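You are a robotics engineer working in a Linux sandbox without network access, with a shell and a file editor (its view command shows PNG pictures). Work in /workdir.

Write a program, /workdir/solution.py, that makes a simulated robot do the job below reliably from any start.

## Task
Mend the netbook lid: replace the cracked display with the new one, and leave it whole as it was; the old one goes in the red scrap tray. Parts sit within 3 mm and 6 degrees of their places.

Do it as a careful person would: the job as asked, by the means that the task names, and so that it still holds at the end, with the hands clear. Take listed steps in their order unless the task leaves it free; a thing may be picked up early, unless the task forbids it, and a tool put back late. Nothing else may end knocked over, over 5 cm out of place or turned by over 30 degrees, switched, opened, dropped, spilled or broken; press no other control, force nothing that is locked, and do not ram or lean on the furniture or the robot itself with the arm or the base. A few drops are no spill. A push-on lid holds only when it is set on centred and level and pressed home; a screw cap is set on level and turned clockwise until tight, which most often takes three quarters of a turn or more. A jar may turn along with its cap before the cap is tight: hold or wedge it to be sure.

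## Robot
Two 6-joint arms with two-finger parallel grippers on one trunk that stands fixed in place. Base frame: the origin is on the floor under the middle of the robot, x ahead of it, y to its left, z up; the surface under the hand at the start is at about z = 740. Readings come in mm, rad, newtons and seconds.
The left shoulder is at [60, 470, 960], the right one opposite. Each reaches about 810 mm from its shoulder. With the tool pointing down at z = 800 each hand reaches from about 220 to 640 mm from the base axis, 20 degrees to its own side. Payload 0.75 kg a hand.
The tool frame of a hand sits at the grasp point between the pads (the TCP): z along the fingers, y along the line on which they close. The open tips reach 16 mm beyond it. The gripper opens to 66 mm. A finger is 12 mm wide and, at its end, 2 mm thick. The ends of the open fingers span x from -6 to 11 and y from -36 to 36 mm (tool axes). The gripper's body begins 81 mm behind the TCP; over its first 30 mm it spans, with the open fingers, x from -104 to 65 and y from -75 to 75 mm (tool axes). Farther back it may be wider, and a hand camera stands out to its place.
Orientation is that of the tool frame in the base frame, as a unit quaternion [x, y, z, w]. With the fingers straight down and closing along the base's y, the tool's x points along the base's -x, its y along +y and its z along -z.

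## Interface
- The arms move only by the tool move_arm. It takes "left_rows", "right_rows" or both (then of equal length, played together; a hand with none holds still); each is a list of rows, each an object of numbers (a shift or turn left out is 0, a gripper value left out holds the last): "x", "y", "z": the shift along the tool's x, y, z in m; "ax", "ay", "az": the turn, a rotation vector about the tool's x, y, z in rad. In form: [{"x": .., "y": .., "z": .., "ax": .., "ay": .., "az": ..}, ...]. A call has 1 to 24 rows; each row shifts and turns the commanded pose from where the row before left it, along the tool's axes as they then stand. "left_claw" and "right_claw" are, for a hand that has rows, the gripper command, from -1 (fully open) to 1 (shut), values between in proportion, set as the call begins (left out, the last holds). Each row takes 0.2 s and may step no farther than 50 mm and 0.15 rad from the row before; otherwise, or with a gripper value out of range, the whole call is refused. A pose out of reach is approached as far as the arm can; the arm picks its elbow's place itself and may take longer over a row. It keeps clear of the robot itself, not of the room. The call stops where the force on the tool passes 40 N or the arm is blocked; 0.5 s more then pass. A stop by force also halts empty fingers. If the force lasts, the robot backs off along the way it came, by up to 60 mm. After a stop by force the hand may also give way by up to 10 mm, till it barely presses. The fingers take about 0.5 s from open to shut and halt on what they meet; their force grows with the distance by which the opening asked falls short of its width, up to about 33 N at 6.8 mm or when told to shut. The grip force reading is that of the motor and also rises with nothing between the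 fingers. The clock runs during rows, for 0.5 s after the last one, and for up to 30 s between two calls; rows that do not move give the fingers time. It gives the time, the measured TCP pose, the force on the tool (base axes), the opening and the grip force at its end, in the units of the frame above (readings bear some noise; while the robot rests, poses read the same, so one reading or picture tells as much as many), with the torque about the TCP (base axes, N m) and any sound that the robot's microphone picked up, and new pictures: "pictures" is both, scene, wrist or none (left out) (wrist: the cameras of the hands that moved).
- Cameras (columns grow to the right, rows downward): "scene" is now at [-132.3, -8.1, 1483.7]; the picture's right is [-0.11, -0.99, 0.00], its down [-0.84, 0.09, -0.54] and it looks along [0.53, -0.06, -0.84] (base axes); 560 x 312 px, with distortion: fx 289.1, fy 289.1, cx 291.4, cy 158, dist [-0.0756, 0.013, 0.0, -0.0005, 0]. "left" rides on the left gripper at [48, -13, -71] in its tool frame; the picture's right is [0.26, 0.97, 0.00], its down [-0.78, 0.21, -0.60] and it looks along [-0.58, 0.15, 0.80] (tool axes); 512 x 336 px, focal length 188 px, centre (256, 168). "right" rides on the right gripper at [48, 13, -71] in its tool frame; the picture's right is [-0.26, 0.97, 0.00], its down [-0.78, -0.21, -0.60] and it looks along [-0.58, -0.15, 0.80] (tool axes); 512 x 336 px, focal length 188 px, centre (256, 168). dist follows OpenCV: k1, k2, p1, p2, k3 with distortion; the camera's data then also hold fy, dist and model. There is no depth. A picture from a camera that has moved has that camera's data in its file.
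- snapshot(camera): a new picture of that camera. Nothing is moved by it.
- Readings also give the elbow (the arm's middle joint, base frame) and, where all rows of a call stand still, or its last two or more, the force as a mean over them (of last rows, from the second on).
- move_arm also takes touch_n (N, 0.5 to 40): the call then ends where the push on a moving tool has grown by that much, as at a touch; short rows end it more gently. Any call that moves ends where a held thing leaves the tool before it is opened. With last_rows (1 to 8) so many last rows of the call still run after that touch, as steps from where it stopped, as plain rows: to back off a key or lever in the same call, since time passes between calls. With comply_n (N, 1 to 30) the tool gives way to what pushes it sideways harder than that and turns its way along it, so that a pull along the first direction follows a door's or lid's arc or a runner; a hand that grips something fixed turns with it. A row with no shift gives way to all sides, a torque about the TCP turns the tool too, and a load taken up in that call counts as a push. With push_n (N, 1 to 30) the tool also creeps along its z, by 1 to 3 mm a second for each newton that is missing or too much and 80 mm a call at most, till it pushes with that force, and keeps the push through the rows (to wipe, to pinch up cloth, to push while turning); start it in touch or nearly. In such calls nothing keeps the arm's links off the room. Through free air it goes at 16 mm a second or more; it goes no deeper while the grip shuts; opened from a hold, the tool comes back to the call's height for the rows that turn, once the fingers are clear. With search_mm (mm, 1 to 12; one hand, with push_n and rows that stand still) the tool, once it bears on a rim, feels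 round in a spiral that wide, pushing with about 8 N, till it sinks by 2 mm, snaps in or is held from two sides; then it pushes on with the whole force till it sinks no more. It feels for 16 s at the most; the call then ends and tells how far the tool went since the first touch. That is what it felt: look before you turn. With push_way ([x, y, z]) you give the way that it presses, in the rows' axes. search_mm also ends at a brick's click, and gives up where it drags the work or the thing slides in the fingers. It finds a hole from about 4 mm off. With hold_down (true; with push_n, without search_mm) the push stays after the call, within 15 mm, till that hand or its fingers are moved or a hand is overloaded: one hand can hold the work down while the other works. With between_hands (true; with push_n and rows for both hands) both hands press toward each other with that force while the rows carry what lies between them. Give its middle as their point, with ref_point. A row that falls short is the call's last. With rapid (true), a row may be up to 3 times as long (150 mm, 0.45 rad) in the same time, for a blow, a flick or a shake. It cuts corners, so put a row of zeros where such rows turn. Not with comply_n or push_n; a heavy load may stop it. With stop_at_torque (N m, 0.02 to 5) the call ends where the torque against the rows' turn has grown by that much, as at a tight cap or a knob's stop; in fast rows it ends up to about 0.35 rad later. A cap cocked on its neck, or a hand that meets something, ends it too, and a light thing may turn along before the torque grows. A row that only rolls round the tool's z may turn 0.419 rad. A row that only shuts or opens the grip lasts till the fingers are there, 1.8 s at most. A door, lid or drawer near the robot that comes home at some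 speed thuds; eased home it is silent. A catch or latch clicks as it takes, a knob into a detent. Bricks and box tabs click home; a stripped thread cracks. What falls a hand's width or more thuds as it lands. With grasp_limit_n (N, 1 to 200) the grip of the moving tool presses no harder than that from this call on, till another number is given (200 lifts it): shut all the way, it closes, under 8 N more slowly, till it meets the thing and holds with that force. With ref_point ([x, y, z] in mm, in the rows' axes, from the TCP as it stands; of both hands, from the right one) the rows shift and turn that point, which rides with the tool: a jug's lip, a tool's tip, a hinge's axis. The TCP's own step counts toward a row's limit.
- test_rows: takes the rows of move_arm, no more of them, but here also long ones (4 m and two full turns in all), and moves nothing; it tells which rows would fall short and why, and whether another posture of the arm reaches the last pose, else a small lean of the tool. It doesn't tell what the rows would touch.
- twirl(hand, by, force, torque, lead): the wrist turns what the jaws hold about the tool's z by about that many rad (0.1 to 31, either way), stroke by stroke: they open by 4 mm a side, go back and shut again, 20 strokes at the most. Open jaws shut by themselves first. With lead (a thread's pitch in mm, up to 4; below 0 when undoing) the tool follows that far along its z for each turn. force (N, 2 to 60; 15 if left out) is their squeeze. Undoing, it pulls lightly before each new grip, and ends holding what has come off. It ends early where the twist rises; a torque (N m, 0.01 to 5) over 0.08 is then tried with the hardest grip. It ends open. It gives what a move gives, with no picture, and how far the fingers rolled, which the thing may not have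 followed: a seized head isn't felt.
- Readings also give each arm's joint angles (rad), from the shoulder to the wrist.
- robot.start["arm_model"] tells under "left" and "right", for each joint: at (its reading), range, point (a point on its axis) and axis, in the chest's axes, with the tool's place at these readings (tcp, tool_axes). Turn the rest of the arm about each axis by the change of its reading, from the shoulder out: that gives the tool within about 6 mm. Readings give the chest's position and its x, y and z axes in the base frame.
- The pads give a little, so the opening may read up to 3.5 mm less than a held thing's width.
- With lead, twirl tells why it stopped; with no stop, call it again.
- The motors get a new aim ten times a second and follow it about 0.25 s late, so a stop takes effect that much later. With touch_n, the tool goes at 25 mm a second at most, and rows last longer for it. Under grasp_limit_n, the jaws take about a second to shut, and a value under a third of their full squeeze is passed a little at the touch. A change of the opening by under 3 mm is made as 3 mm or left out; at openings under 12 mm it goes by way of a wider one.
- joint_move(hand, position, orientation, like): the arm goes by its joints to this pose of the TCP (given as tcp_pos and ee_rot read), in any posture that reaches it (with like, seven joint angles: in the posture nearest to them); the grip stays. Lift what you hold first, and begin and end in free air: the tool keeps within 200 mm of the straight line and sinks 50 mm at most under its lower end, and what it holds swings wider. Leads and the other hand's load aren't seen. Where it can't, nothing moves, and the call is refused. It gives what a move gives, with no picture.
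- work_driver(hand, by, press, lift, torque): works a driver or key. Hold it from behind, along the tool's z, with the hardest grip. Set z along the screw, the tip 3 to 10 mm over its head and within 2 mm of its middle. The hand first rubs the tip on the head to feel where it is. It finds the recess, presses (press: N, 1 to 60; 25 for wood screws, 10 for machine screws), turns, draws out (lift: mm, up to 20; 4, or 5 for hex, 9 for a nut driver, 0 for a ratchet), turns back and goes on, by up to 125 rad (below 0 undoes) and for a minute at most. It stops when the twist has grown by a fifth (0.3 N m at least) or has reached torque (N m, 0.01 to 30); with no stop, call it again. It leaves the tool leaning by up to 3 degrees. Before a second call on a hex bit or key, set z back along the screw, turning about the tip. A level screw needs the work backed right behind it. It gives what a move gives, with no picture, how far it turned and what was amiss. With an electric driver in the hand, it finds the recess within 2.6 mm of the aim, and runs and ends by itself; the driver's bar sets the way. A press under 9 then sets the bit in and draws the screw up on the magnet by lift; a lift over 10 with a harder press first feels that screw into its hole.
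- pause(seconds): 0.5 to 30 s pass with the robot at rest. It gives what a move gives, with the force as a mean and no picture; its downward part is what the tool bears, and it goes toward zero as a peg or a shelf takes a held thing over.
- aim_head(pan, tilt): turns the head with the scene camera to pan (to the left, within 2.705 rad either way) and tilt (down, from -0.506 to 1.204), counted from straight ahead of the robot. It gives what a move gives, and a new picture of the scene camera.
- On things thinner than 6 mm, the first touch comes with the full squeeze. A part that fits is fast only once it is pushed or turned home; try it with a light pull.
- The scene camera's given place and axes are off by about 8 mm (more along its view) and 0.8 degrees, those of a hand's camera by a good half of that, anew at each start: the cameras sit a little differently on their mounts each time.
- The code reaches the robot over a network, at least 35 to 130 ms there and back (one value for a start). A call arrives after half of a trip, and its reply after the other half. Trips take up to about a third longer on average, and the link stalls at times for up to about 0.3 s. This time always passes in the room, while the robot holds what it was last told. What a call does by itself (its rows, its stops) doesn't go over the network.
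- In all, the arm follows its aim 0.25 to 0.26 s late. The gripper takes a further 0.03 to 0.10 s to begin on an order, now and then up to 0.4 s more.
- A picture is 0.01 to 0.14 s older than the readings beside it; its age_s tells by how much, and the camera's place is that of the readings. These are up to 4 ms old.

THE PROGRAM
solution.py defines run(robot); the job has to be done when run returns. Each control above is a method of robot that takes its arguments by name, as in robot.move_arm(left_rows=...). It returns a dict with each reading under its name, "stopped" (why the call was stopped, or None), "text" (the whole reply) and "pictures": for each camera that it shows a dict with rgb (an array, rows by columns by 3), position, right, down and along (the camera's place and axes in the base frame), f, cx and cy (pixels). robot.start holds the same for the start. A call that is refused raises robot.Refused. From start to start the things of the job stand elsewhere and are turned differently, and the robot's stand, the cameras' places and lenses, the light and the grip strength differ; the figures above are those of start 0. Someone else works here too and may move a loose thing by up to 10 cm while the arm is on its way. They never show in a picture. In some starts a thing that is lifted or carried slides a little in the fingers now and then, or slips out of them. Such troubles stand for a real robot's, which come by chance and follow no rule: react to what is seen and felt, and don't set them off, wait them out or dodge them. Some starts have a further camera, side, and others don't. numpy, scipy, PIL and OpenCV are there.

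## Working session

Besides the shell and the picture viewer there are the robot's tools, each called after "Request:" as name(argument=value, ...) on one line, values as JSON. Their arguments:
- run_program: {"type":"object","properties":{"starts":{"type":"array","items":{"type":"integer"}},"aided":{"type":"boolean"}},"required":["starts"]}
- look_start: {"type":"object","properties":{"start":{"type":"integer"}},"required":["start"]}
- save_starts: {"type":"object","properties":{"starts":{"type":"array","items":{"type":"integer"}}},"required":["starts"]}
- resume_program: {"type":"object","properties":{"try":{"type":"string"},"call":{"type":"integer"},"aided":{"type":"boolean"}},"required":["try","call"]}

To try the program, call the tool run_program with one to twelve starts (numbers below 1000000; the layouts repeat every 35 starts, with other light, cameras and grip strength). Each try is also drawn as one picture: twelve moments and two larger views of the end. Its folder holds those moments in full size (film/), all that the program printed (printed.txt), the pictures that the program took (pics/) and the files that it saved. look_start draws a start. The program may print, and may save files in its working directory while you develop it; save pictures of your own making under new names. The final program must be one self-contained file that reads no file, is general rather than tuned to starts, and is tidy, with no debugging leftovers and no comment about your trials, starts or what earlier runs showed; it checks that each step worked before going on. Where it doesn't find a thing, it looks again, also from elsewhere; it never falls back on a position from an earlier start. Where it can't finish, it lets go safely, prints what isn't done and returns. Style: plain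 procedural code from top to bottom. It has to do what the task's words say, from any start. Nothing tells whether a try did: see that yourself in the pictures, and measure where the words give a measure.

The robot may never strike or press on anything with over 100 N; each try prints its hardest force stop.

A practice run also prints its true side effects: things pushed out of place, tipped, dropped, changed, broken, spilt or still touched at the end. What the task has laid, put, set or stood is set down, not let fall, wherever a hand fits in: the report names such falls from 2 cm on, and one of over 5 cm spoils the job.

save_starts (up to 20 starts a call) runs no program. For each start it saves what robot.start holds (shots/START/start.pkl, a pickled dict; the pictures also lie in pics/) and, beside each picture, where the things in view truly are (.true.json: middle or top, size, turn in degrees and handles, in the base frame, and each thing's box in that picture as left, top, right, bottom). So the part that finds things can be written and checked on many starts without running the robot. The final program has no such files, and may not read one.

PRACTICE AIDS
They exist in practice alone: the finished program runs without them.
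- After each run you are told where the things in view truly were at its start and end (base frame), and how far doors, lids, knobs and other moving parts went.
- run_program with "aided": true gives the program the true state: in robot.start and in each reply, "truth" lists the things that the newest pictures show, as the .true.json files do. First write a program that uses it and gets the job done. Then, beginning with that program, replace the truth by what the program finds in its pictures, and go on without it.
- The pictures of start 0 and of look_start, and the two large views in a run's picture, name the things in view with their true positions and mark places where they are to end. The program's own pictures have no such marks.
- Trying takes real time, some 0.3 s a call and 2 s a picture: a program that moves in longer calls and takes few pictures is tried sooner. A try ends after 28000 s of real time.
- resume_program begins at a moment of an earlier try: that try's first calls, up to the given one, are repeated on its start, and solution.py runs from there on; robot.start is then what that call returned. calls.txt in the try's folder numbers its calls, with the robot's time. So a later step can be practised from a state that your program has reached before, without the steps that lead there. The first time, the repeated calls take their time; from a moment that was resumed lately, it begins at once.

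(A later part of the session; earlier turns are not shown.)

```bash
cd /workdir; cat > work/lib0.py <<'EOF'
import numpy as np, pickle, time
from scipy.spatial.transform import Rotation as Rot
DOWN = np.array([[-1.,0,0],[0,1,0],[0,0,-1]])
def Rz(a): return Rot.from_euler('z',a,degrees=True).as_matrix()
def Ry(a): return Rot.from_euler('y',a,degrees=True).as_matrix()
def Rx(a): return Rot.from_euler('x',a,degrees=True).as_matrix()
class Bot:
    def __init__(s, robot):
        s.r=robot; s.last=robot.start; s.n=0; s.log=[]
    def pose(s,h):
        return np.array(s.last[h+'_tcp_pos'],float), Rot.from_quat(s.last[h+'_ee_rot']).as_matrix()
    def rows(s,p0,R0,p1,R1,step=40,astep=0.13):
        rv=Rot.from_matrix(R0.T@R1).as_rotvec()
        n=int(max(1,np.ceil(np.linalg.norm(p1-p0)/step),np.ceil(np.linalg.norm(rv)/astep)))
        out=[];R=R0
        for i in range(n):
            d=R.T@(p1-p0)/n/1000
            out.append(dict(x=d[0],y=d[1],z=d[2],ax=rv[0]/n,ay=rv[1]/n,az=rv[2]/n))
            R=R@Rot.from_rotvec(rv/n).as_matrix()
        return [{k:float(v) for k,v in r.items()} for r in out]
    def go(s,h,p,R=None,step=40,**kw):
        p0,R0=s.pose(h)
        if R is None: R=R0
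        rows=s.rows(p0,R0,np.array(p,float),R,step)
        while rows:
            s.last=s.r.move_arm(**{h+'_rows':rows[:24]},**kw); rows=rows[24:]
            if s.last['stopped']: print('stopped',s.last['stopped']); break
        p1,R1=s.pose(h)
        print(h,'go',np.round(p,1),'err',np.round(p1-p,1),np.round(Rot.from_matrix(R1@R.T).as_rotvec(degrees=True),1),'F',s.last[h+'_contact_force'],'gap',s.last[h+'_finger_gap'])
        return s.last
    def snap(s,cam,name):
        r=s.r.snapshot(camera=cam)
        d=dict(r['pictures'][cam]); d['last']={k:v for k,v in s.last.items() if k!='pictures'}; d['truth']=r.get('truth'); d['text']=r.get('text')
        pickle.dump(d,open(name+'.pkl','wb'))
        return d
EOF
cat work/lib0.py > solution.py; cat >> solution.py <<'EOF'
def run(robot):
    b=Bot(robot)
    print(robot.start.get('truth'))
    print([m for m in dir(robot) if not m.startswith('_')])
    b.go('left',[330,330,1000],DOWN)
    print(b.last['text'])
    b.go('right',[560,-20,960],Ry(-20)@DOWN); d=b.snap('right','leaf0'); print(d['text'])
    for i,(y,z,x) in enumerate([(110,990,700),(0,990,700),(-130,990,700),(-130,880,640),(0,880,640),(110,880,640)]):
        b.go('right',[x-20,y,z],Rz(12)@Ry(-20)@DOWN); b.snap('right',f'leaf{i+1}')
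    b.go('right',[480,0,900],DOWN); b.snap('right','lid0')
    for i,(x,y) in enumerate([(450,0),(400,92),(400,0),(400,-92),(480,-140),(560,-100),(560,0),(560,100),(480,140)]):
        b.go('right',[x,y,815],DOWN); b.snap('right',f'lid{i+1}')
    b.go('right',[400,-380,880],DOWN); b.snap('right','new0')
    b.go('right',[330,-380,815],DOWN); b.snap('right','new1')
    b.go('right',[440,-270,815],DOWN); b.snap('right','new2')
    b.go('right',[366,-490,815],DOWN); b.snap('right','new3')
EOF
```

```text
(no output)
```

Request:
run_program(starts=[0], aided=true)

```text
start 0: the program ran to its end; ended at 29 s after 43 calls; force stops 0; side effects: none; picture: runs/004_start0/film.png
truly, at the start (base frame, mm): new display middle [402.0, -381.0, 759.0], turned -109.0 degrees; black bezel middle [493.0, 0.0, 764.0], turned -90.0 degrees; grey hinge cover middle [396.0, 92.0, 764.0], turned -90.0 degrees; grey hinge cover middle [396.0, -92.0, 764.0], turned -90.0 degrees; cracked display middle [497.0, 0.0, 760.0], turned -90.0 degrees; lid scrap top [386.0, 300.0, 749.0], turned -90.0 degrees; blue kit board middle [458.0, 0.0, 746.0], turned -90.0 degrees; netbook lid middle [493.0, 0.0, 757.0], turned -90.0 degrees; red scrap tray middle [386.0, 300.0, 756.0], turned -90.0 degrees
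truly, at the end (base frame, mm): new display middle [402.0, -381.0, 759.0], turned -109.0 degrees; black bezel middle [493.0, 0.0, 764.0], turned -90.0 degrees; grey hinge cover middle [396.0, 92.0, 764.0], turned -90.0 degrees; grey hinge cover middle [396.0, -92.0, 764.0], turned -90.0 degrees; cracked display middle [497.0, 0.0, 760.0], turned -90.0 degrees; lid scrap top [386.0, 300.0, 749.0], turned -90.0 degrees; red scrap tray middle [386.0, 300.0, 756.0], turned -90.0 degrees; blue kit board middle [458.0, 0.0, 746.0], turned -90.0 degrees; netbook lid middle [493.0, 0.0, 757.0], turned -90.0 degrees
ht_tcp_pos: [272.9, -94.5, 1065.4]
right_ee_rot: [-0.003, 1.0, -0.01, -0.005]
right_contact_force: [-1.0, -2.2, -1.1]
right_ft_torque: [0.06, -0.01, 0.0]
right_finger_gap: 66.1
right_gripper_force: 0.1
right_joint angles: [1.054, 0.272, 0.0, 1.192, 0.0, 1.702, 1.049]
right_elbow: [127.9, -350.0, 1233.1]
left joints allow a turn about the tool's z of: [3.491, -2.443]
chest position: [-0.0, -0.1, 960.2]
chest axes: [[1.0, 0.0, 0.0], [0.0, 1.0, 0.0], [0.0, 0.0, 1.0]]
head pan, tilt: [-0.108, 1.004]
right go [560 -20 960] err [-89.3 -21.4  33.3] [ 0.2  6.3 -0.2] F [-3.0, -3.0, 0.5] gap 66.1
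taken
right go [680 110 990] err [-209.3 -151.4    2. ] [ -0.6   6.3 -12.2] F [-1.4, -0.3, 1.0] gap 66.1
right go [680   0 990] err [-208.8  -40.9    2. ] [ -0.6   6.2 -11.6] F [-0.8, -0.7, 1.3] gap 66.1
right go [ 680 -130  990] err [-197.2   81.2    2.2] [ -0.3   6.  -11.2] F [-0.8, -1.0, 0.6] gap 66.1
right go [ 620 -130  880] err [ 2.1 -1.1 -6.8] [-0.4  0.6 -0.4] F [-6.7, -4.6, -0.2] gap 66.1
right go [620   0 880] err [   4.5 -127.    -6.9] [ 0.   0.2 -0.3] F [0.0, -0.3, 0.9] gap 66.1
right go [620 110 880] err [   3.3 -234.5   -7.5] [-0.   0.2 -0.1] F [0.3, -0.2, -0.6] gap 66.1
right go [480   0 900] err [ 124.8 -112.1  -32.8] [  1.6 -17.3  10.9] F [2.7, 1.8, -0.8] gap 66.1
right go [450   0 815] err [ 56.7 -39.7  30.3] [ 0.8 -7.2  4. ] F [-2.2, -3.1, 1.6] gap 66.1
right go [400  92 815] err [ 100.4 -125.3   30.1] [ 1.3 -7.   3.6] F [-0.3, -0.7, 1.2] gap 66.1
right go [400   0 815] err [ -0.2  -0.7 -15.6] [-1.3  0.5  0.5] F [6.8, 10.6, -2.1] gap 66.1
right go [400 -92 815] err [0.1 5.2 1.4] [ 0.3 -0.1 -0.7] F [4.7, 5.0, -2.2] gap 66.1
right go [ 480 -140  815] err [-2.5 -2.2  9.9] [ 1.1 -0.3 -0.2] F [-5.5, -3.7, 0.9] gap 66.1
right go [ 560 -100  815] err [-22.5  -8.2  -3.6] [-0.3  0.8  0.5] F [-2.7, -2.5, 0.2] gap 66.1
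right go [560   0 815] err [ -17.7 -104.7   13.7] [ 0.8 -0.7  0.3] F [-3.0, -2.7, 1.9] gap 66.1
right go [560 100 815] err [ -17.2 -204.3   14.3] [ 0.9 -0.8  0.3] F [-5.3, -3.8, 3.5] gap 66.1
right go [480 140 815] err [  61.7 -242.3   14.4] [ 0.9 -0.9  0.3] F [-4.6, -4.5, 4.1] gap 66.1
right go [ 400 -380  880] err [ -4.    7.  -13.1] [ 0.   0.9 -0.1] F [3.9, 2.1, -0.6] gap 66.1
right go [ 330 -380  815] err [ 3.4 -3.2  3.6] [ 0.2 -0.5  0.2] F [4.1, 0.7, -3.0] gap 66.1
right go [ 440 -270  815] err [-6.6  0.  -2.6] [-0.1 -0.2 -0.1] F [-3.6, -2.8, 0.9] gap 66.1
right go [ 366 -490  815] err [ 4.2  4.9 -1.2] [ 0.2  0.6 -0.2] F [3.7, 0.4, -2.6] gap 66.1
```

```bash
cd /workdir; ls runs/004_start0 runs/004_start0/*/ | head -100; head -c 5000 runs/004_start0/printed.txt; cat runs/004_start0/calls.txt | head -20
```

```text
runs/004_start0:
calls.txt
film
film.png
leaf0.pkl
leaf1.pkl
leaf2.pkl
leaf3.pkl
leaf4.pkl
leaf5.pkl
leaf6.pkl
lid0.pkl
lid1.pkl
lid2.pkl
lid3.pkl
lid4.pkl
lid5.pkl
lid6.pkl
lid7.pkl
lid8.pkl
lid9.pkl
new0.pkl
new1.pkl
new2.pkl
new3.pkl
pics
printed.txt
solution.py

runs/004_start0/film/:
00_0s.png
01_5s.png
02_5s.png
03_11s.png
04_11s.png
05_16s.png
06_16s.png
07_22s.png
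08_22s.png
09_27s.png
10_27s.png
11_29s.png

runs/004_start0/pics/:
000_left.json
000_left.png
000_right.json
000_right.png
000_scene.json
000_scene.png
003_right.json
003_right.png
005_right.json
005_right.png
008_right.json
008_right.png
010_right.json
010_right.png
012_right.json
012_right.png
014_right.json
014_right.png
016_right.json
016_right.png
019_right.json
019_right.png
021_right.json
021_right.png
023_right.json
023_right.png
025_right.json
025_right.png
027_right.json
027_right.png
030_right.json
030_right.png
032_right.json
032_right.png
034_right.json
034_right.png
036_right.json
036_right.png
039_right.json
039_right.png
041_right.json
041_right.png
043_right.json
043_right.png
046_right.json
046_right.png
048_right.json
048_right.png
[{'name': 'new display', 'centre': [402.0, -381.0, 759.0], 'size': [247.0, 150.0, 13.0], 'yaw': -109.0, 'tilt': 5, 'foot_top_z': [739.0, 778.0], 'handles': [[444.0, -269.0, 771.0], [366.0, -496.0, 751.0]]}, {'name': 'black bezel', 'centre': [493.0, 0.0, 764.0], 'size': [266.0, 186.0, 10.0], 'yaw': -90.0, 'tilt': 0, 'foot_top_z': [759.0, 770.0], 'handles': [[503.0, 123.0, 765.0], [503.0, -122.0, 765.0]]}, {'name': 'grey hinge cover', 'centre': [396.0, 92.0, 764.0], 'size': [30.0, 24.0, 17.0], 'yaw': -90.0, 'tilt': 0, 'foot_top_z': [755.0, 772.0]}, {'name': 'grey hinge cover', 'centre': [396.0, -92.0, 764.0], 'size': [30.0, 24.0, 17.0], 'yaw': -90.0, 'tilt': 0, 'foot_top_z': [755.0, 772.0]}, {'name': 'cracked display', 'centre': [497.0, 0.0, 760.0], 'size': [247.0, 150.0, 13.0], 'yaw': -90.0, 'tilt': 0, 'foot_top_z': [754.0, 767.0], 'handles': [[500.0, 120.0, 763.0], [500.0, -121.0, 763.0]]}, {'name': 'lid scrap', 'top': [386.0, 300.0, 749.0], 'size': [266.0, 176.0], 'yaw': -90.0}, {'name': 'blue kit board', 'centre': [458.0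, 0.0, 746.0], 'size': [880.0, 340.0, 13.0], 'yaw': -90.0, 'tilt': 0, 'foot_top_z': [740.0, 753.0]}, {'name': 'netbook lid', 'centre': [493.0, 0.0, 757.0], 'size': [296.0, 226.0, 24.0], 'yaw': -90.0, 'tilt': 0, 'foot_top_z': [745.0, 769.0]}, {'name': 'red scrap tray', 'centre': [386.0, 300.0, 756.0], 'size': [272.0, 182.0, 22.0], 'yaw': -90.0, 'tilt': 0, 'foot_top_z': [745.0, 767.0]}]
['Refused', 'start']
left go [ 330  330 1000] err [-2.  -3.  -0.6] [-0.2  0.2  0.2] F [3.5, -2.8, 0.7] gap 66.1
t: 1.8
left_tcp_pos: [328.0, 327.0, 999.4]
left_ee_rot: [-0.002, 1.0, -0.002, -0.002]
left_contact_force: [3.5, -2.8, 0.7]
left_ft_torque: [0.07, -0.01, 0.04]
left_finger_gap: 66.1
left_gripper_force: 0.1
left_joint angles: [0.487, -0.157, 0.0, 1.951, 0.005, 1.351, 0.489]
left_elbow: [70.0, 464.1, 1266.0]
right_tcp_pos: [272.9, -94.5, 1065.4]
right_ee_rot: [-0.003, 1.0, -0.01, -0.005]
right_contact_force: [-1.0, -2.2, -1.1]
right_ft_torque: [0.06, -0.01, 0.0]
right_finger_gap: 66.1
right_gripper_force: 0.1
right_joint angles: [1.054, 0.272, 0.0, 1.192, 0.0, 1.702, 1.049]
right_elbow: [127.9, -350.0, 1233.1]
left joints allow a turn about the tool's z of: [3.491, -2.443]
chest position: [-0.0, -0.1, 960.2]
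chest axes: [[1.0, 0.0, 0.0], [0.0, 1.0, 0.0], [0.0, 0.0, 1.0]]
head pan, tilt: [-0.108, 1.004]
right go [560 -20 960] err [-89.3 -21.4  33.3] [ 0.2  6.3 -0.2] F [-3.0, -3.0, 0.5] gap 66.1
taken
right go [680 110 990] err [-209.3 -151.4    2. ] [ -0.6   6.3 -12.2] F [-1.4, -0.3, 1.0] gap 66.1
right go [680   0 990] err [-208.8  -40.9    2. ] [ -0.6   6.2 -11.6] F [-0.8, -0.7, 1.3] gap 66.1
right go [ 680 -130  990] err [-197.2   81.2    2.2] [ -0.3   6.  -11.2] F [-0.8, -1.0, 0.6] gap 66.1
right go [ 620 -130  880] err [ 2.1 -1.1 -6.8] [-0.4  0.6 -0.4] F [-6.7, -4.6, -0.2] gap 66.1
right go [620   0 880] err [   4.5 -127.    -6.9] [ 0.   0.2 -0.3] F [0.0, -0.3, 0.9] gap 66.1
right go [620 110 880] err [   3.3 -234.5   -7.5] [-0.   0.2 -0.1] F [0.3, -0.2, -0.6] gap 66.1
right go [480   0 900] err [ 124.8 -112.1  -32.8] [  1.6 -17.3  10.9] F [2.7, 1.8, -0.8] gap 66.1
right go [450   0 815] err [ 56.7 -39.7  30.3] [ 0.8 -7.2  4. ] F [-2.2, -3.1, 1.6] gap 66.1
right go [400  92 815] err [ 100.4 -125.3   30.1] [ 1.3 -7.   3.6] F [-0.3, -0.7, 1.2] gap 66.1
right go [400   0 815] err [ -0.2  -0.7 -15.6] [-1.3  0.5  0.5] F [6.8, 10.6, -2.1] gap 66.1
right go [400 -92 815] err [0.1 5.2 1.4] [ 0.3 -0.1 -0.7] F [4.7, 5.0, -2.2] gap 66.1
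right go [ 480 -140  815] err [-2.5 -2.2  9.9] [ 1.1 -0.3 -0.2] F [-5.5, -3.7, 0.9] gap 66.1
right go [ 560 -100  815] err [-22.5  -8.2  -3.6] [-0.3  0.8  0.5] F [-2.7, -2.5, 0.2] gap 66.1
right go [560   0 815] err [ -17.7 -104.7   13.7] [ 0.8 -0.7  0.3] F [-3.0, -2.7, 1.9] gap 66.1
right go [560 100 815] err [ -17.2 -204.3   14.3] [ 0.9 -0.8  0.3] F [-5.3, -3.8, 3.5] gap 66.1
right go [480 140 815] err [  61.7 -242.3   14.4] [ 0.9 -0.9  0.3] F [-4.6, -4.5, 4.1] gap 66.1
right go [ 400 -380  880] err [ -4.    7.  -13.1] [ 0.   0.9 -0.1] F [3.9, 2.1, -0.6] gap 66.1
right go [ 330 -380  815] err [ 3.4 -3.2  3.6] [ 0.2 -0.5  0.2] F [4.1, 0.7, -3.0] gap 66.1
right go [ 440 -270  815] err [-6.6  0.  -2.6] [-0.1 -0.2 -0.1] F [-3.6, -2.8, 0.9] gap 66.1
right go [ 366 -490  815] err [ 4.2  4.9 -1.2] [ 0.2  0.6 -0.2] F [3.7, 0.4, -2.6] gap 66.1
1 1.8 s move_arm
2 3.6 s move_arm
3 3.7 s snapshot
4 4.5 s move_arm
5 4.6 s snapshot
6 5.4 s move_arm
7 5.5 s snapshot
8 6.3 s move_arm
9 6.3 s snapshot
10 8.0 s move_arm
11 8.0 s snapshot
12 8.9 s move_arm
13 9.0 s snapshot
14 9.8 s move_arm
15 9.9 s snapshot
16 10.8 s move_arm
17 10.9 s snapshot
18 12.3 s move_arm
19 12.4 s snapshot
20 13.2 s move_arm
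```

View /workdir/runs/004_start0/film.png

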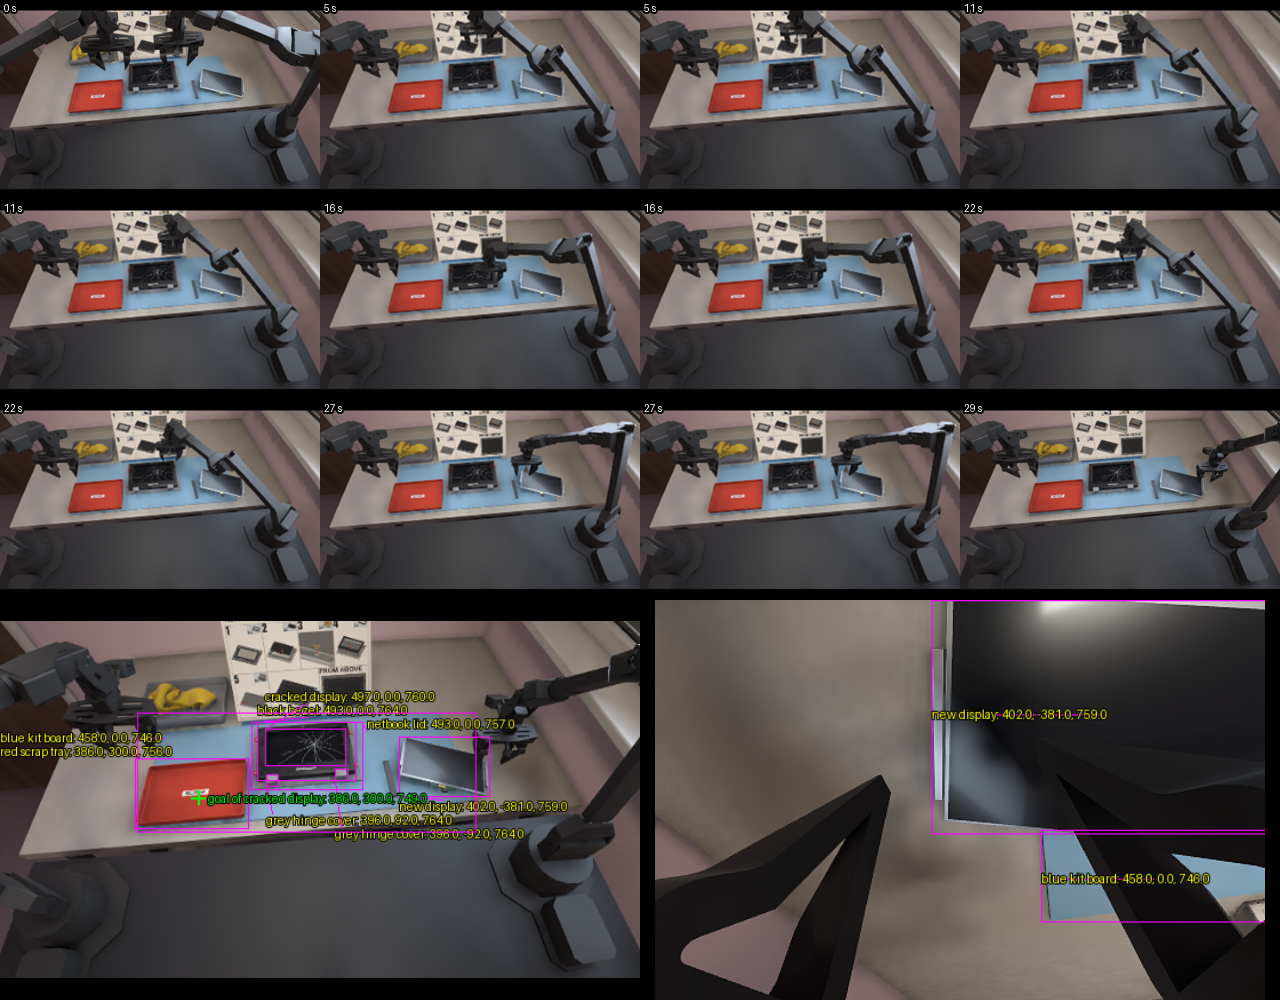

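```bash
cd /workdir; cat > work/mont.py <<'EOF'
import sys,pickle,cv2,numpy as np,os
def load(f):
    if f.endswith('.pkl'): return pickle.load(open(f,'rb'))['rgb'][:,:,::-1].copy()
    return cv2.imread(f)
def mont(files,out,cols=2,scale=1.5,rot=True,gamma=1.0):
    ims=[]
    for f in files:
        im=load(f)
        if rot: im=im[::-1,::-1]
        if gamma!=1: im=(255*(im/255.)**gamma).astype(np.uint8)
        im=cv2.resize(im,(int(512*scale),int(336*scale)),interpolation=cv2.INTER_CUBIC)
        cv2.putText(im,os.path.basename(f)[:-4],(5,20),0,0.6,(0,255,255),1)
        ims.append(im)
    while len(ims)%cols: ims.append(np.zeros_like(ims[0]))
    cv2.imwrite(out,np.vstack([np.hstack(ims[i:i+cols]) for i in range(0,len(ims),cols)]))
if __name__=='__main__':
    mont(sys.argv[5:],sys.argv[1],int(sys.argv[2]),float(sys.argv[3]),True,float(sys.argv[4]))
EOF
R=runs/004_start0; python3 work/mont.py work/a.png 2 1.8 1 $R/leaf0.pkl $R/leaf3.pkl $R/leaf4.pkl $R/lid1.pkl;  python3 work/mont.py work/b.png 2 1.8 0.7 $R/lid3.pkl $R/lid4.pkl $R/lid5.pkl $R/lid6.pkl; python3 work/mont.py work/c.png 2 1.8 0.7 $R/new?.pkl
```

```text
(no output)
```

View /workdir/work/a.png

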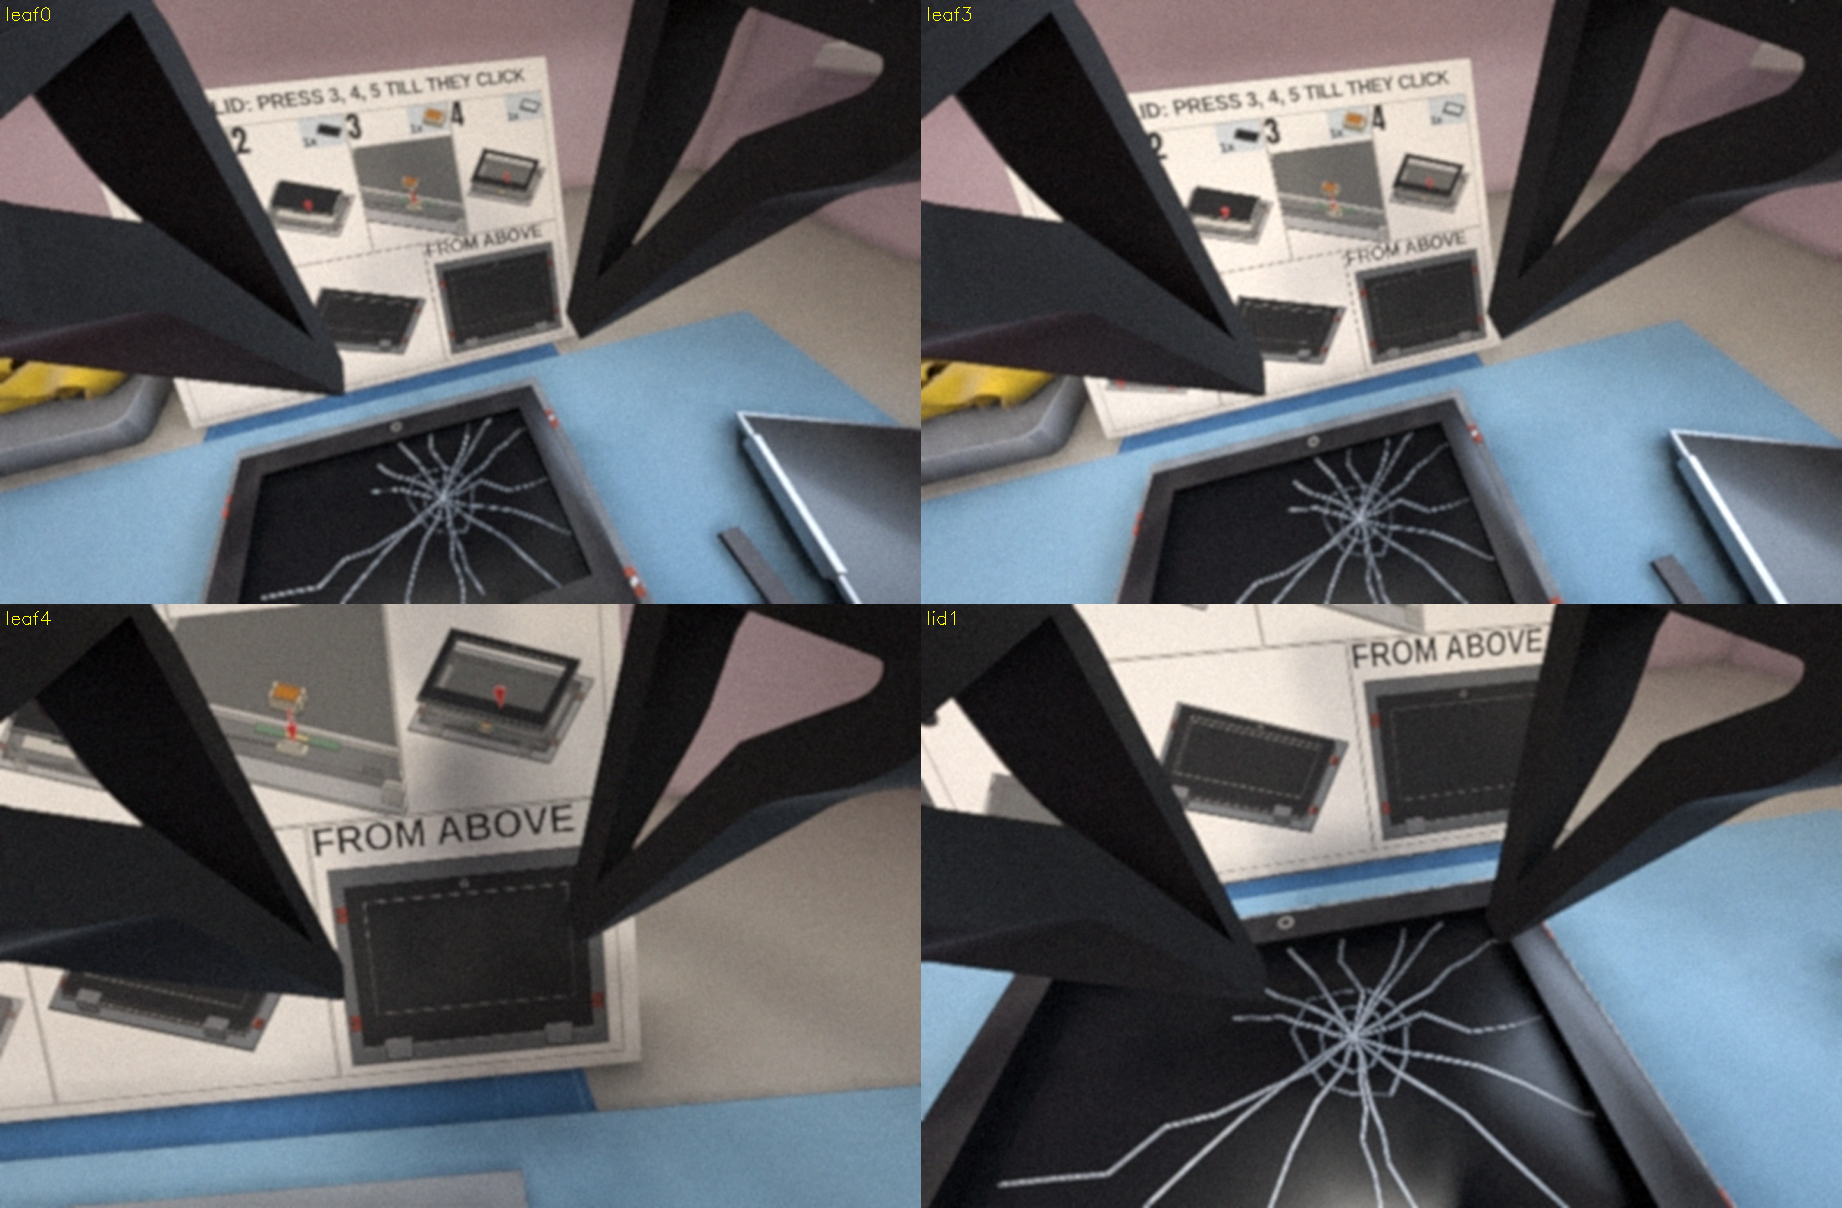

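View /workdir/work/b.png

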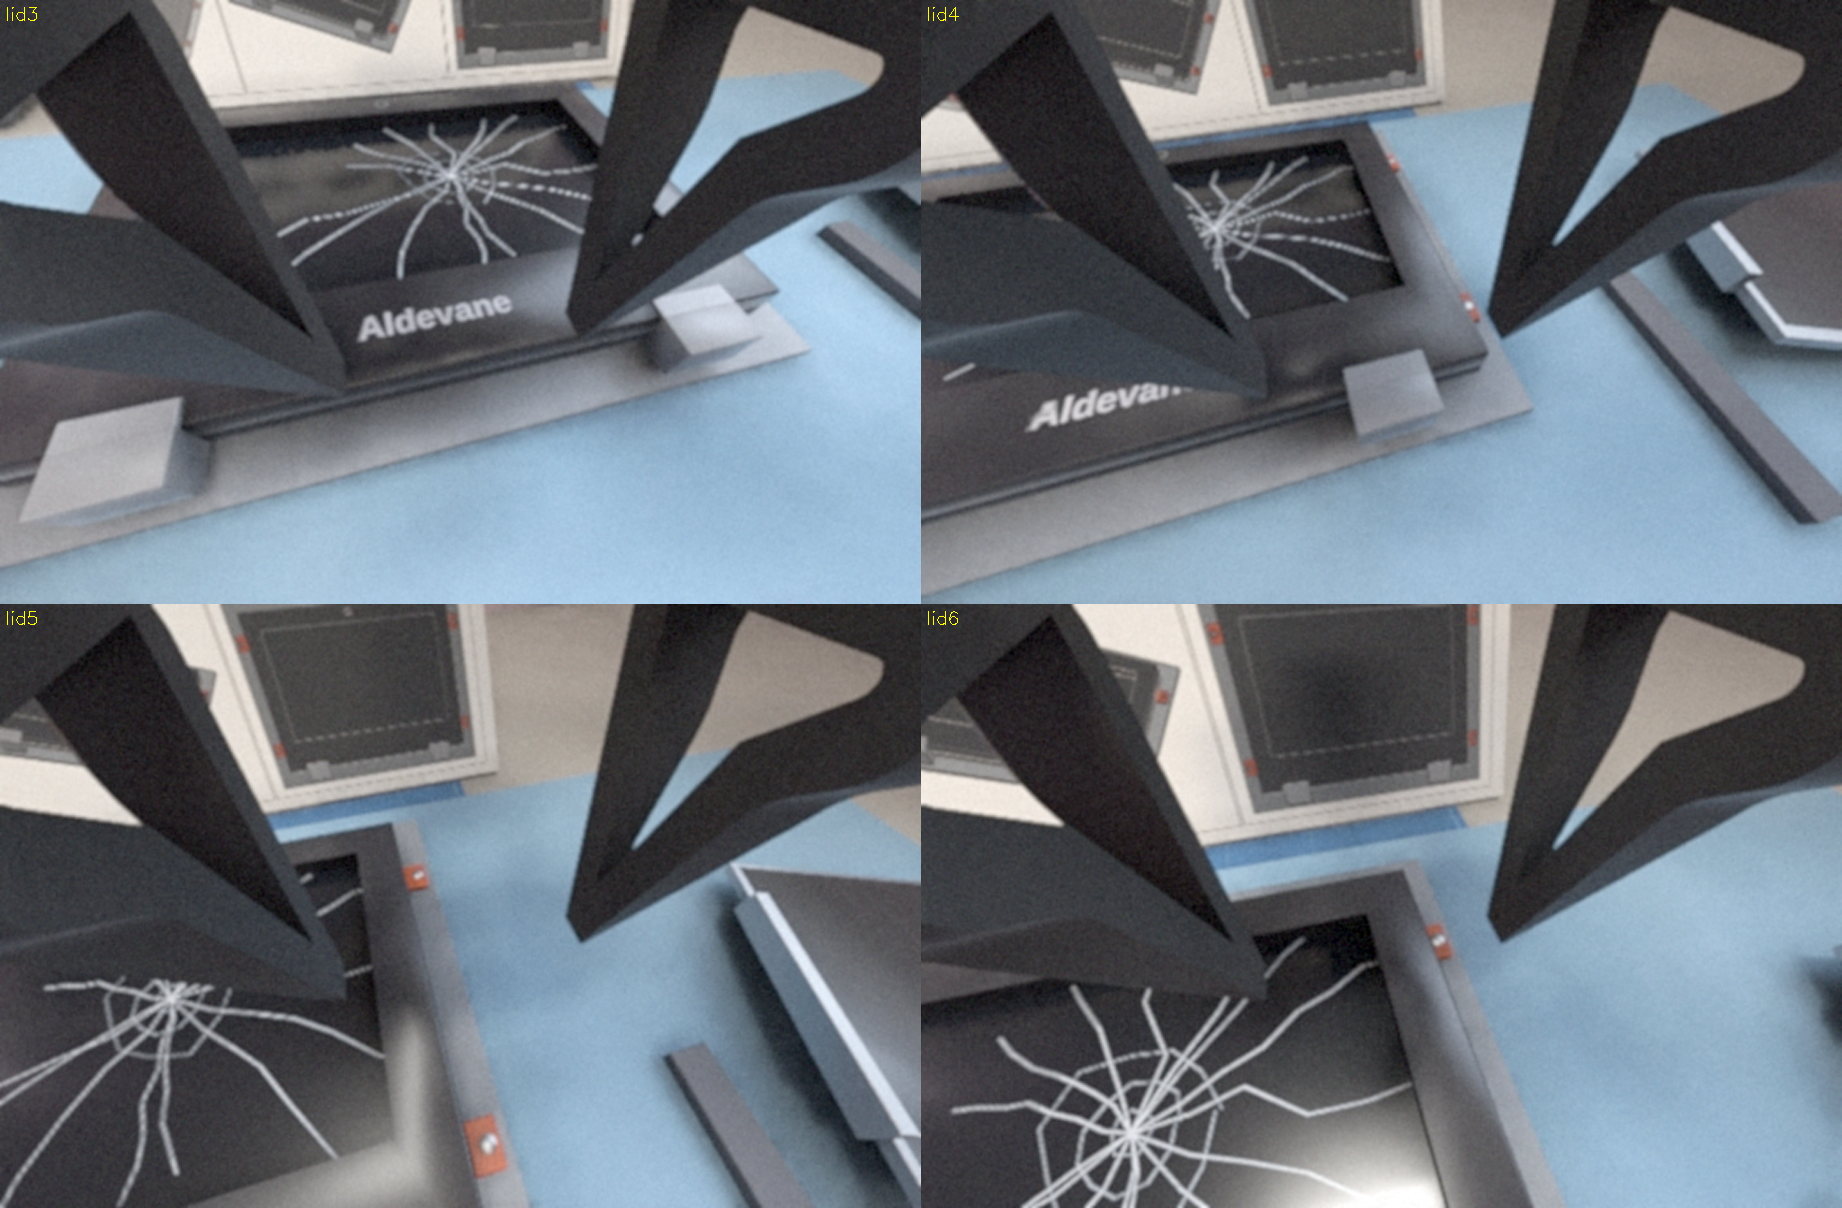

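View /workdir/work/c.png

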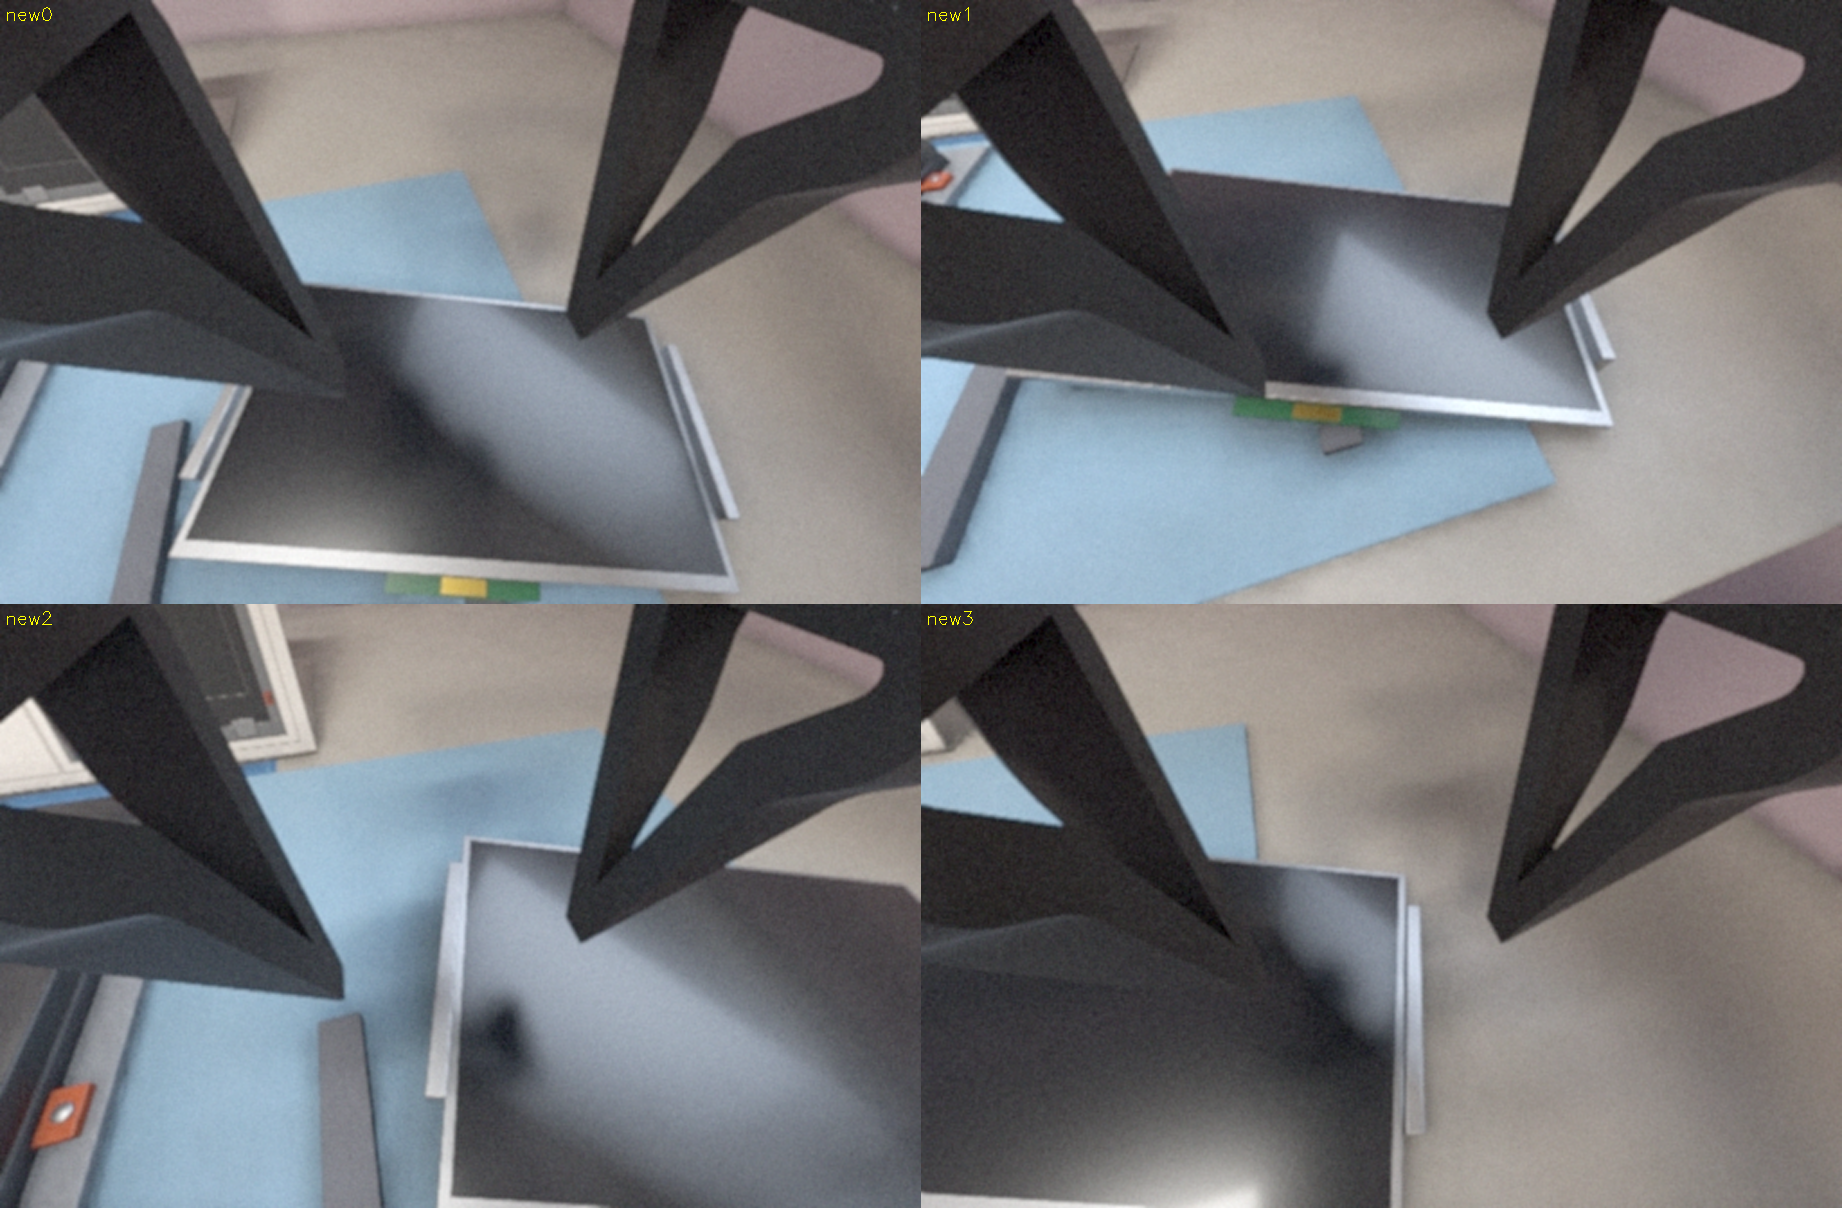

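```bash
cd /workdir; cat > work/lib0.py <<'EOF'
import numpy as np, pickle, time
from scipy.spatial.transform import Rotation as Rot
DOWN = np.array([[-1.,0,0],[0,1,0],[0,0,-1]])
def Rz(a): return Rot.from_euler('z',a,degrees=True).as_matrix()
def Ry(a): return Rot.from_euler('y',a,degrees=True).as_matrix()
def Rx(a): return Rot.from_euler('x',a,degrees=True).as_matrix()
SH={'left':np.array([60,470,960.]),'right':np.array([60,-470,960.])}
def reach(h,p,R): return np.linalg.norm(np.array(p)-200*R[:,2]-SH[h])
def lean(h,p,yaw,deg):
    d=np.array(p,float)-SH[h]; a=np.degrees(np.arctan2(d[1],d[0]))
    return Rz(a)@Ry(-deg)@Rz(yaw-a)@DOWN
class Bot:
    def __init__(s, robot):
        s.r=robot; s.last=robot.start; s.n=0; s.log=[]
        s.cmd={h:s.pose(h) for h in SH}
    def pose(s,h):
        return np.array(s.last[h+'_tcp_pos'],float), Rot.from_quat(s.last[h+'_ee_rot']).as_matrix()
    def rows(s,p0,R0,p1,R1,step=40,astep=0.13):
        rv=Rot.from_matrix(R0.T@R1).as_rotvec()
        n=int(max(1,np.ceil(np.linalg.norm(p1-p0)/step),np.ceil(np.linalg.norm(rv)/astep)))
        out=[];R=R0
        for i in range(n):
            d=R.T@(p1-p0)/n/1000
            out.append(dict(x=d[0],y=d[1],z=d[2],ax=rv[0]/n,ay=rv[1]/n,az=rv[2]/n))
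            R=R@Rot.from_rotvec(rv/n).as_matrix()
        return [{k:float(v) for k,v in r.items()} for r in out]
    def go(s,h,p,R=None,step=40,claw=None,quiet=False,**kw):
        p0,R0=s.cmd[h]
        p=np.array(p,float)
        if R is None: R=R0
        if reach(h,p,R)>600: print('FAR',reach(h,p,R))
        rows=s.rows(p0,R0,p,R,step)
        if claw is not None: kw[h+'_claw']=claw
        s.cmd[h]=(p,R)
        while rows:
            s.last=s.r.move_arm(**{h+'_rows':rows[:24]},**kw); rows=rows[24:]
            if s.last['stopped']: print('stopped',s.last['stopped']); s.cmd[h]=s.pose(h); break
        p1,R1=s.pose(h)
        if not quiet: print(h[0],np.round(p,1),'err',np.round(p1-p,1),np.round(Rot.from_matrix(R1@R.T).as_rotvec(degrees=True),1),'F',s.last[h+'_contact_force'],'gap',s.last[h+'_finger_gap'],s.last[h+'_gripper_force'])
        return s.last
    def rel(s,h,d,**kw): return s.go(h,s.cmd[h][0]+d,**kw)
    def snap(s,cam,name):
        r=s.r.snapshot(camera=cam)
        d=dict(r['pictures'][cam]); d['last']={k:v for k,v in s.last.items() if k!='pictures'}; d['truth']=r.get('truth'); d['text']=r.get('text'); d['cam']=cam
        pickle.dump(d,open(name+'.pkl','wb'))
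        return d
EOF
cat work/lib0.py > solution.py; cat >> solution.py <<'EOF'
def run(robot):
    b=Bot(robot)
    b.go('right',[330,-330,1000],DOWN)
    h='left'
    for i,p in enumerate([(640,130,950),(660,40,930),(610,130,870),(640,50,850)]):
        b.go(h,p,Rz(-15)@Ry(-32)@DOWN); b.snap(h,f'leaf{i}')
    b.go(h,[420,120,850],DOWN)
    b.go(h,[396,92,810],DOWN); b.snap(h,'s0')
    for ax in range(3):
        for sg in (1,-1):
            for k in range(6):
                d=np.zeros(3); d[ax]=sg*1.5
                b.rel(h,d)
            b.snap(h,f's{ax}{sg}')
    for k in range(3):
        b.last=robot.pause(seconds=1); print(b.pose(h)[0])
    for k in range(3): b.rel(h,np.zeros(3))
    b.go(h,[396,92,850],DOWN)
    for i,(p,yaw,l) in enumerate([((370,92,800),0,0),((396,130,800),-60,0),((420,110,800),-120,0),((500,150,800),-90,0),((460,130,800),0,0),((560,130,810),-45,15),((400,50,800),-45,25),((440,120,795),-90,30)]):
        b.go(h,np.array(p)+[0,0,10],lean(h,p,yaw,l)); b.snap(h,f'lid{i}')
    b.go(h,[386,300,870],DOWN); b.snap(h,'tray')
    for c in (0.5,0,-0.5,1):
        b.rel(h,np.zeros(3),claw=c); b.snap(h,f'claw{c}')
EOF
```

```text
(no output)
```

Request:
run_program(starts=[0], aided=true)

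```text
start 0: the program ran to its end; ended at 74 s after 87 calls; force stops 0; side effects: none; picture: runs/005_start0/film.png
truly, at the start (base frame, mm): new display middle [402.0, -381.0, 759.0], turned -109.0 degrees; black bezel middle [493.0, 0.0, 764.0], turned -90.0 degrees; grey hinge cover middle [396.0, 92.0, 764.0], turned -90.0 degrees; grey hinge cover middle [396.0, -92.0, 764.0], turned -90.0 degrees; cracked display middle [497.0, 0.0, 760.0], turned -90.0 degrees; lid scrap top [386.0, 300.0, 749.0], turned -90.0 degrees; blue kit board middle [458.0, 0.0, 746.0], turned -90.0 degrees; netbook lid middle [493.0, 0.0, 757.0], turned -90.0 degrees; red scrap tray middle [386.0, 300.0, 756.0], turned -90.0 degrees
truly, at the end (base frame, mm): new display middle [402.0, -381.0, 759.0], turned -109.0 degrees; black bezel middle [493.0, 0.0, 764.0], turned -90.0 degrees; grey hinge cover middle [396.0, 92.0, 764.0], turned -90.0 degrees; grey hinge cover middle [396.0, -92.0, 764.0], turned -90.0 degrees; cracked display middle [497.0, 0.0, 760.0], turned -90.0 degrees; lid scrap top [386.0, 300.0, 749.0], turned -90.0 degrees; red scrap tray middle [386.0, 300.0, 756.0], turned -90.0 degrees; grey tray middle [738.0, 375.0, 760.0], turned -90.0 degrees; yellow cloth middle [746.0, 396.0, 763.0], its own corners [[767.0, 285.0, 745.0], [777.0, 399.0, 745.0], [667.0, 472.0, 745.0], [801.0, 364.0, 745.0]], 21% lying open; blue kit board middle [458.0, 0.0, 746.0], turned -90.0 degrees; netbook lid middle [493.0, 0.0, 757.0], turned -90.0 degrees
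1.  0.2] F [-1.1, 0.7, -1.1] gap 66.1 0.1
l [396.  92. 816.] err [-18.3  73.4   9.9] [0.2 1.1 0.2] F [-1.1, 0.7, -1.2] gap 66.1 0.1
l [396.   92.  817.5] err [-18.6  73.5   8.7] [0.3 1.1 0.2] F [-0.7, 1.6, -2.2] gap 66.1 0.0
l [396.  92. 819.] err [-17.9  73.1   8.4] [0.3 1.1 0.2] F [0.1, 1.0, -2.4] gap 66.1 0.1
l [396.   92.  817.5] err [-17.8  73.   10.2] [0.3 1.1 0.2] F [0.0, -0.4, -2.1] gap 66.1 0.0
l [396.  92. 816.] err [-17.1  72.4  11.5] [0.1 1.  0.2] F [-0.1, 1.2, -0.1] gap 66.1 0.1
l [396.   92.  814.5] err [-16.6  71.9  13.1] [0.  0.8 0.2] F [0.0, -0.5, -0.6] gap 66.1 0.1
l [396.  92. 813.] err [-15.8  70.8  14.9] [-0.3  0.6  0.2] F [0.3, 0.5, 0.7] gap 66.1 0.0
l [396.   92.  811.5] err [-15.7  70.7  16.4] [-0.3  0.6  0.2] F [-0.9, 1.6, 1.5] gap 66.1 0.0
l [396.  92. 810.] err [-15.4  70.3  17.8] [-0.5  0.5  0.2] F [-1.0, 0.7, 1.0] gap 66.1 0.1
[380.6 162.3 827.7]
[380.7 162.1 827.6]
[380.6 162.  827.6]
l [396.  92. 810.] err [-15.4  70.   17.5] [-0.5  0.3  0.2] F [-0.7, 1.4, 0.9] gap 66.1 0.1
l [396.  92. 810.] err [-15.4  69.9  17.5] [-0.5  0.3  0.2] F [-1.1, 1.0, 1.5] gap 66.1 0.0
l [396.  92. 810.] err [-15.4  69.9  17.5] [-0.5  0.3  0.2] F [-0.9, 1.2, 0.2] gap 66.1 0.0
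l [396.  92. 850.] err [-17.9  72.6   7.2] [0.5 1.3 0.2] F [0.6, 0.3, -2.6] gap 66.1 0.0
l [370.  92. 810.] err [-13.4  67.8  19.8] [-0.8  0.1  0.2] F [1.3, -0.7, 1.3] gap 66.1 0.0
l [396. 130. 810.] err [-18.2  67.2  11. ] [-0.1  0.7 -0.3] F [4.1, -2.9, -3.4] gap 66.1 0.1
l [420. 110. 810.] err [-19.7  68.2  17.4] [-0.4  0.4  0.1] F [-3.7, 3.2, 0.6] gap 66.1 0.0
l [500. 150. 810.] err [-18.4  68.8  16.1] [-0.4  0.6 -0.8] F [-6.1, 2.5, 0.5] gap 66.1 0.0
l [460. 130. 810.] err [-15.3  72.5   8.2] [-0.1  1.3 -0.2] F [4.9, -3.2, -1.9] gap 66.1 0.0
l [560. 130. 820.] err [-20.4  67.5  13.6] [-0.3  0.7 -0.3] F [-5.1, 2.5, 0.9] gap 66.1 0.0
l [400.  50. 810.] err [-14.1  70.8   9.9] [ 0.7  0.9 -0.2] F [2.5, -2.9, -2.1] gap 66.1 0.0
l [440. 120. 805.] err [-19.1  65.2  11.1] [ 0.1  1.  -0.4] F [3.0, -3.7, -2.4] gap 66.1 0.0
l [386. 300. 870.] err [-20.   68.4  10.4] [-0.2  1.1 -0.8] F [-0.2, 0.1, -2.9] gap 66.1 0.1
l [386. 300. 870.] err [-19.3  68.   11.2] [-0.3  1.1 -0.7] F [1.4, -1.5, -2.9] gap 16.9 0.1
l [386. 300. 870.] err [-19.6  67.6  12. ] [-0.3  1.1 -0.6] F [-1.4, -0.2, -1.4] gap 32.9 0.0
l [386. 300. 870.] err [-18.6  67.2  12.1] [-0.5  1.  -0.6] F [0.3, -0.5, -1.9] gap 49.9 0.0
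l [386. 300. 870.] err [-18.4  67.7  12.2] [-0.6  1.  -0.3] F [-0.3, -0.7, -1.3] gap 0.0 24.8
```

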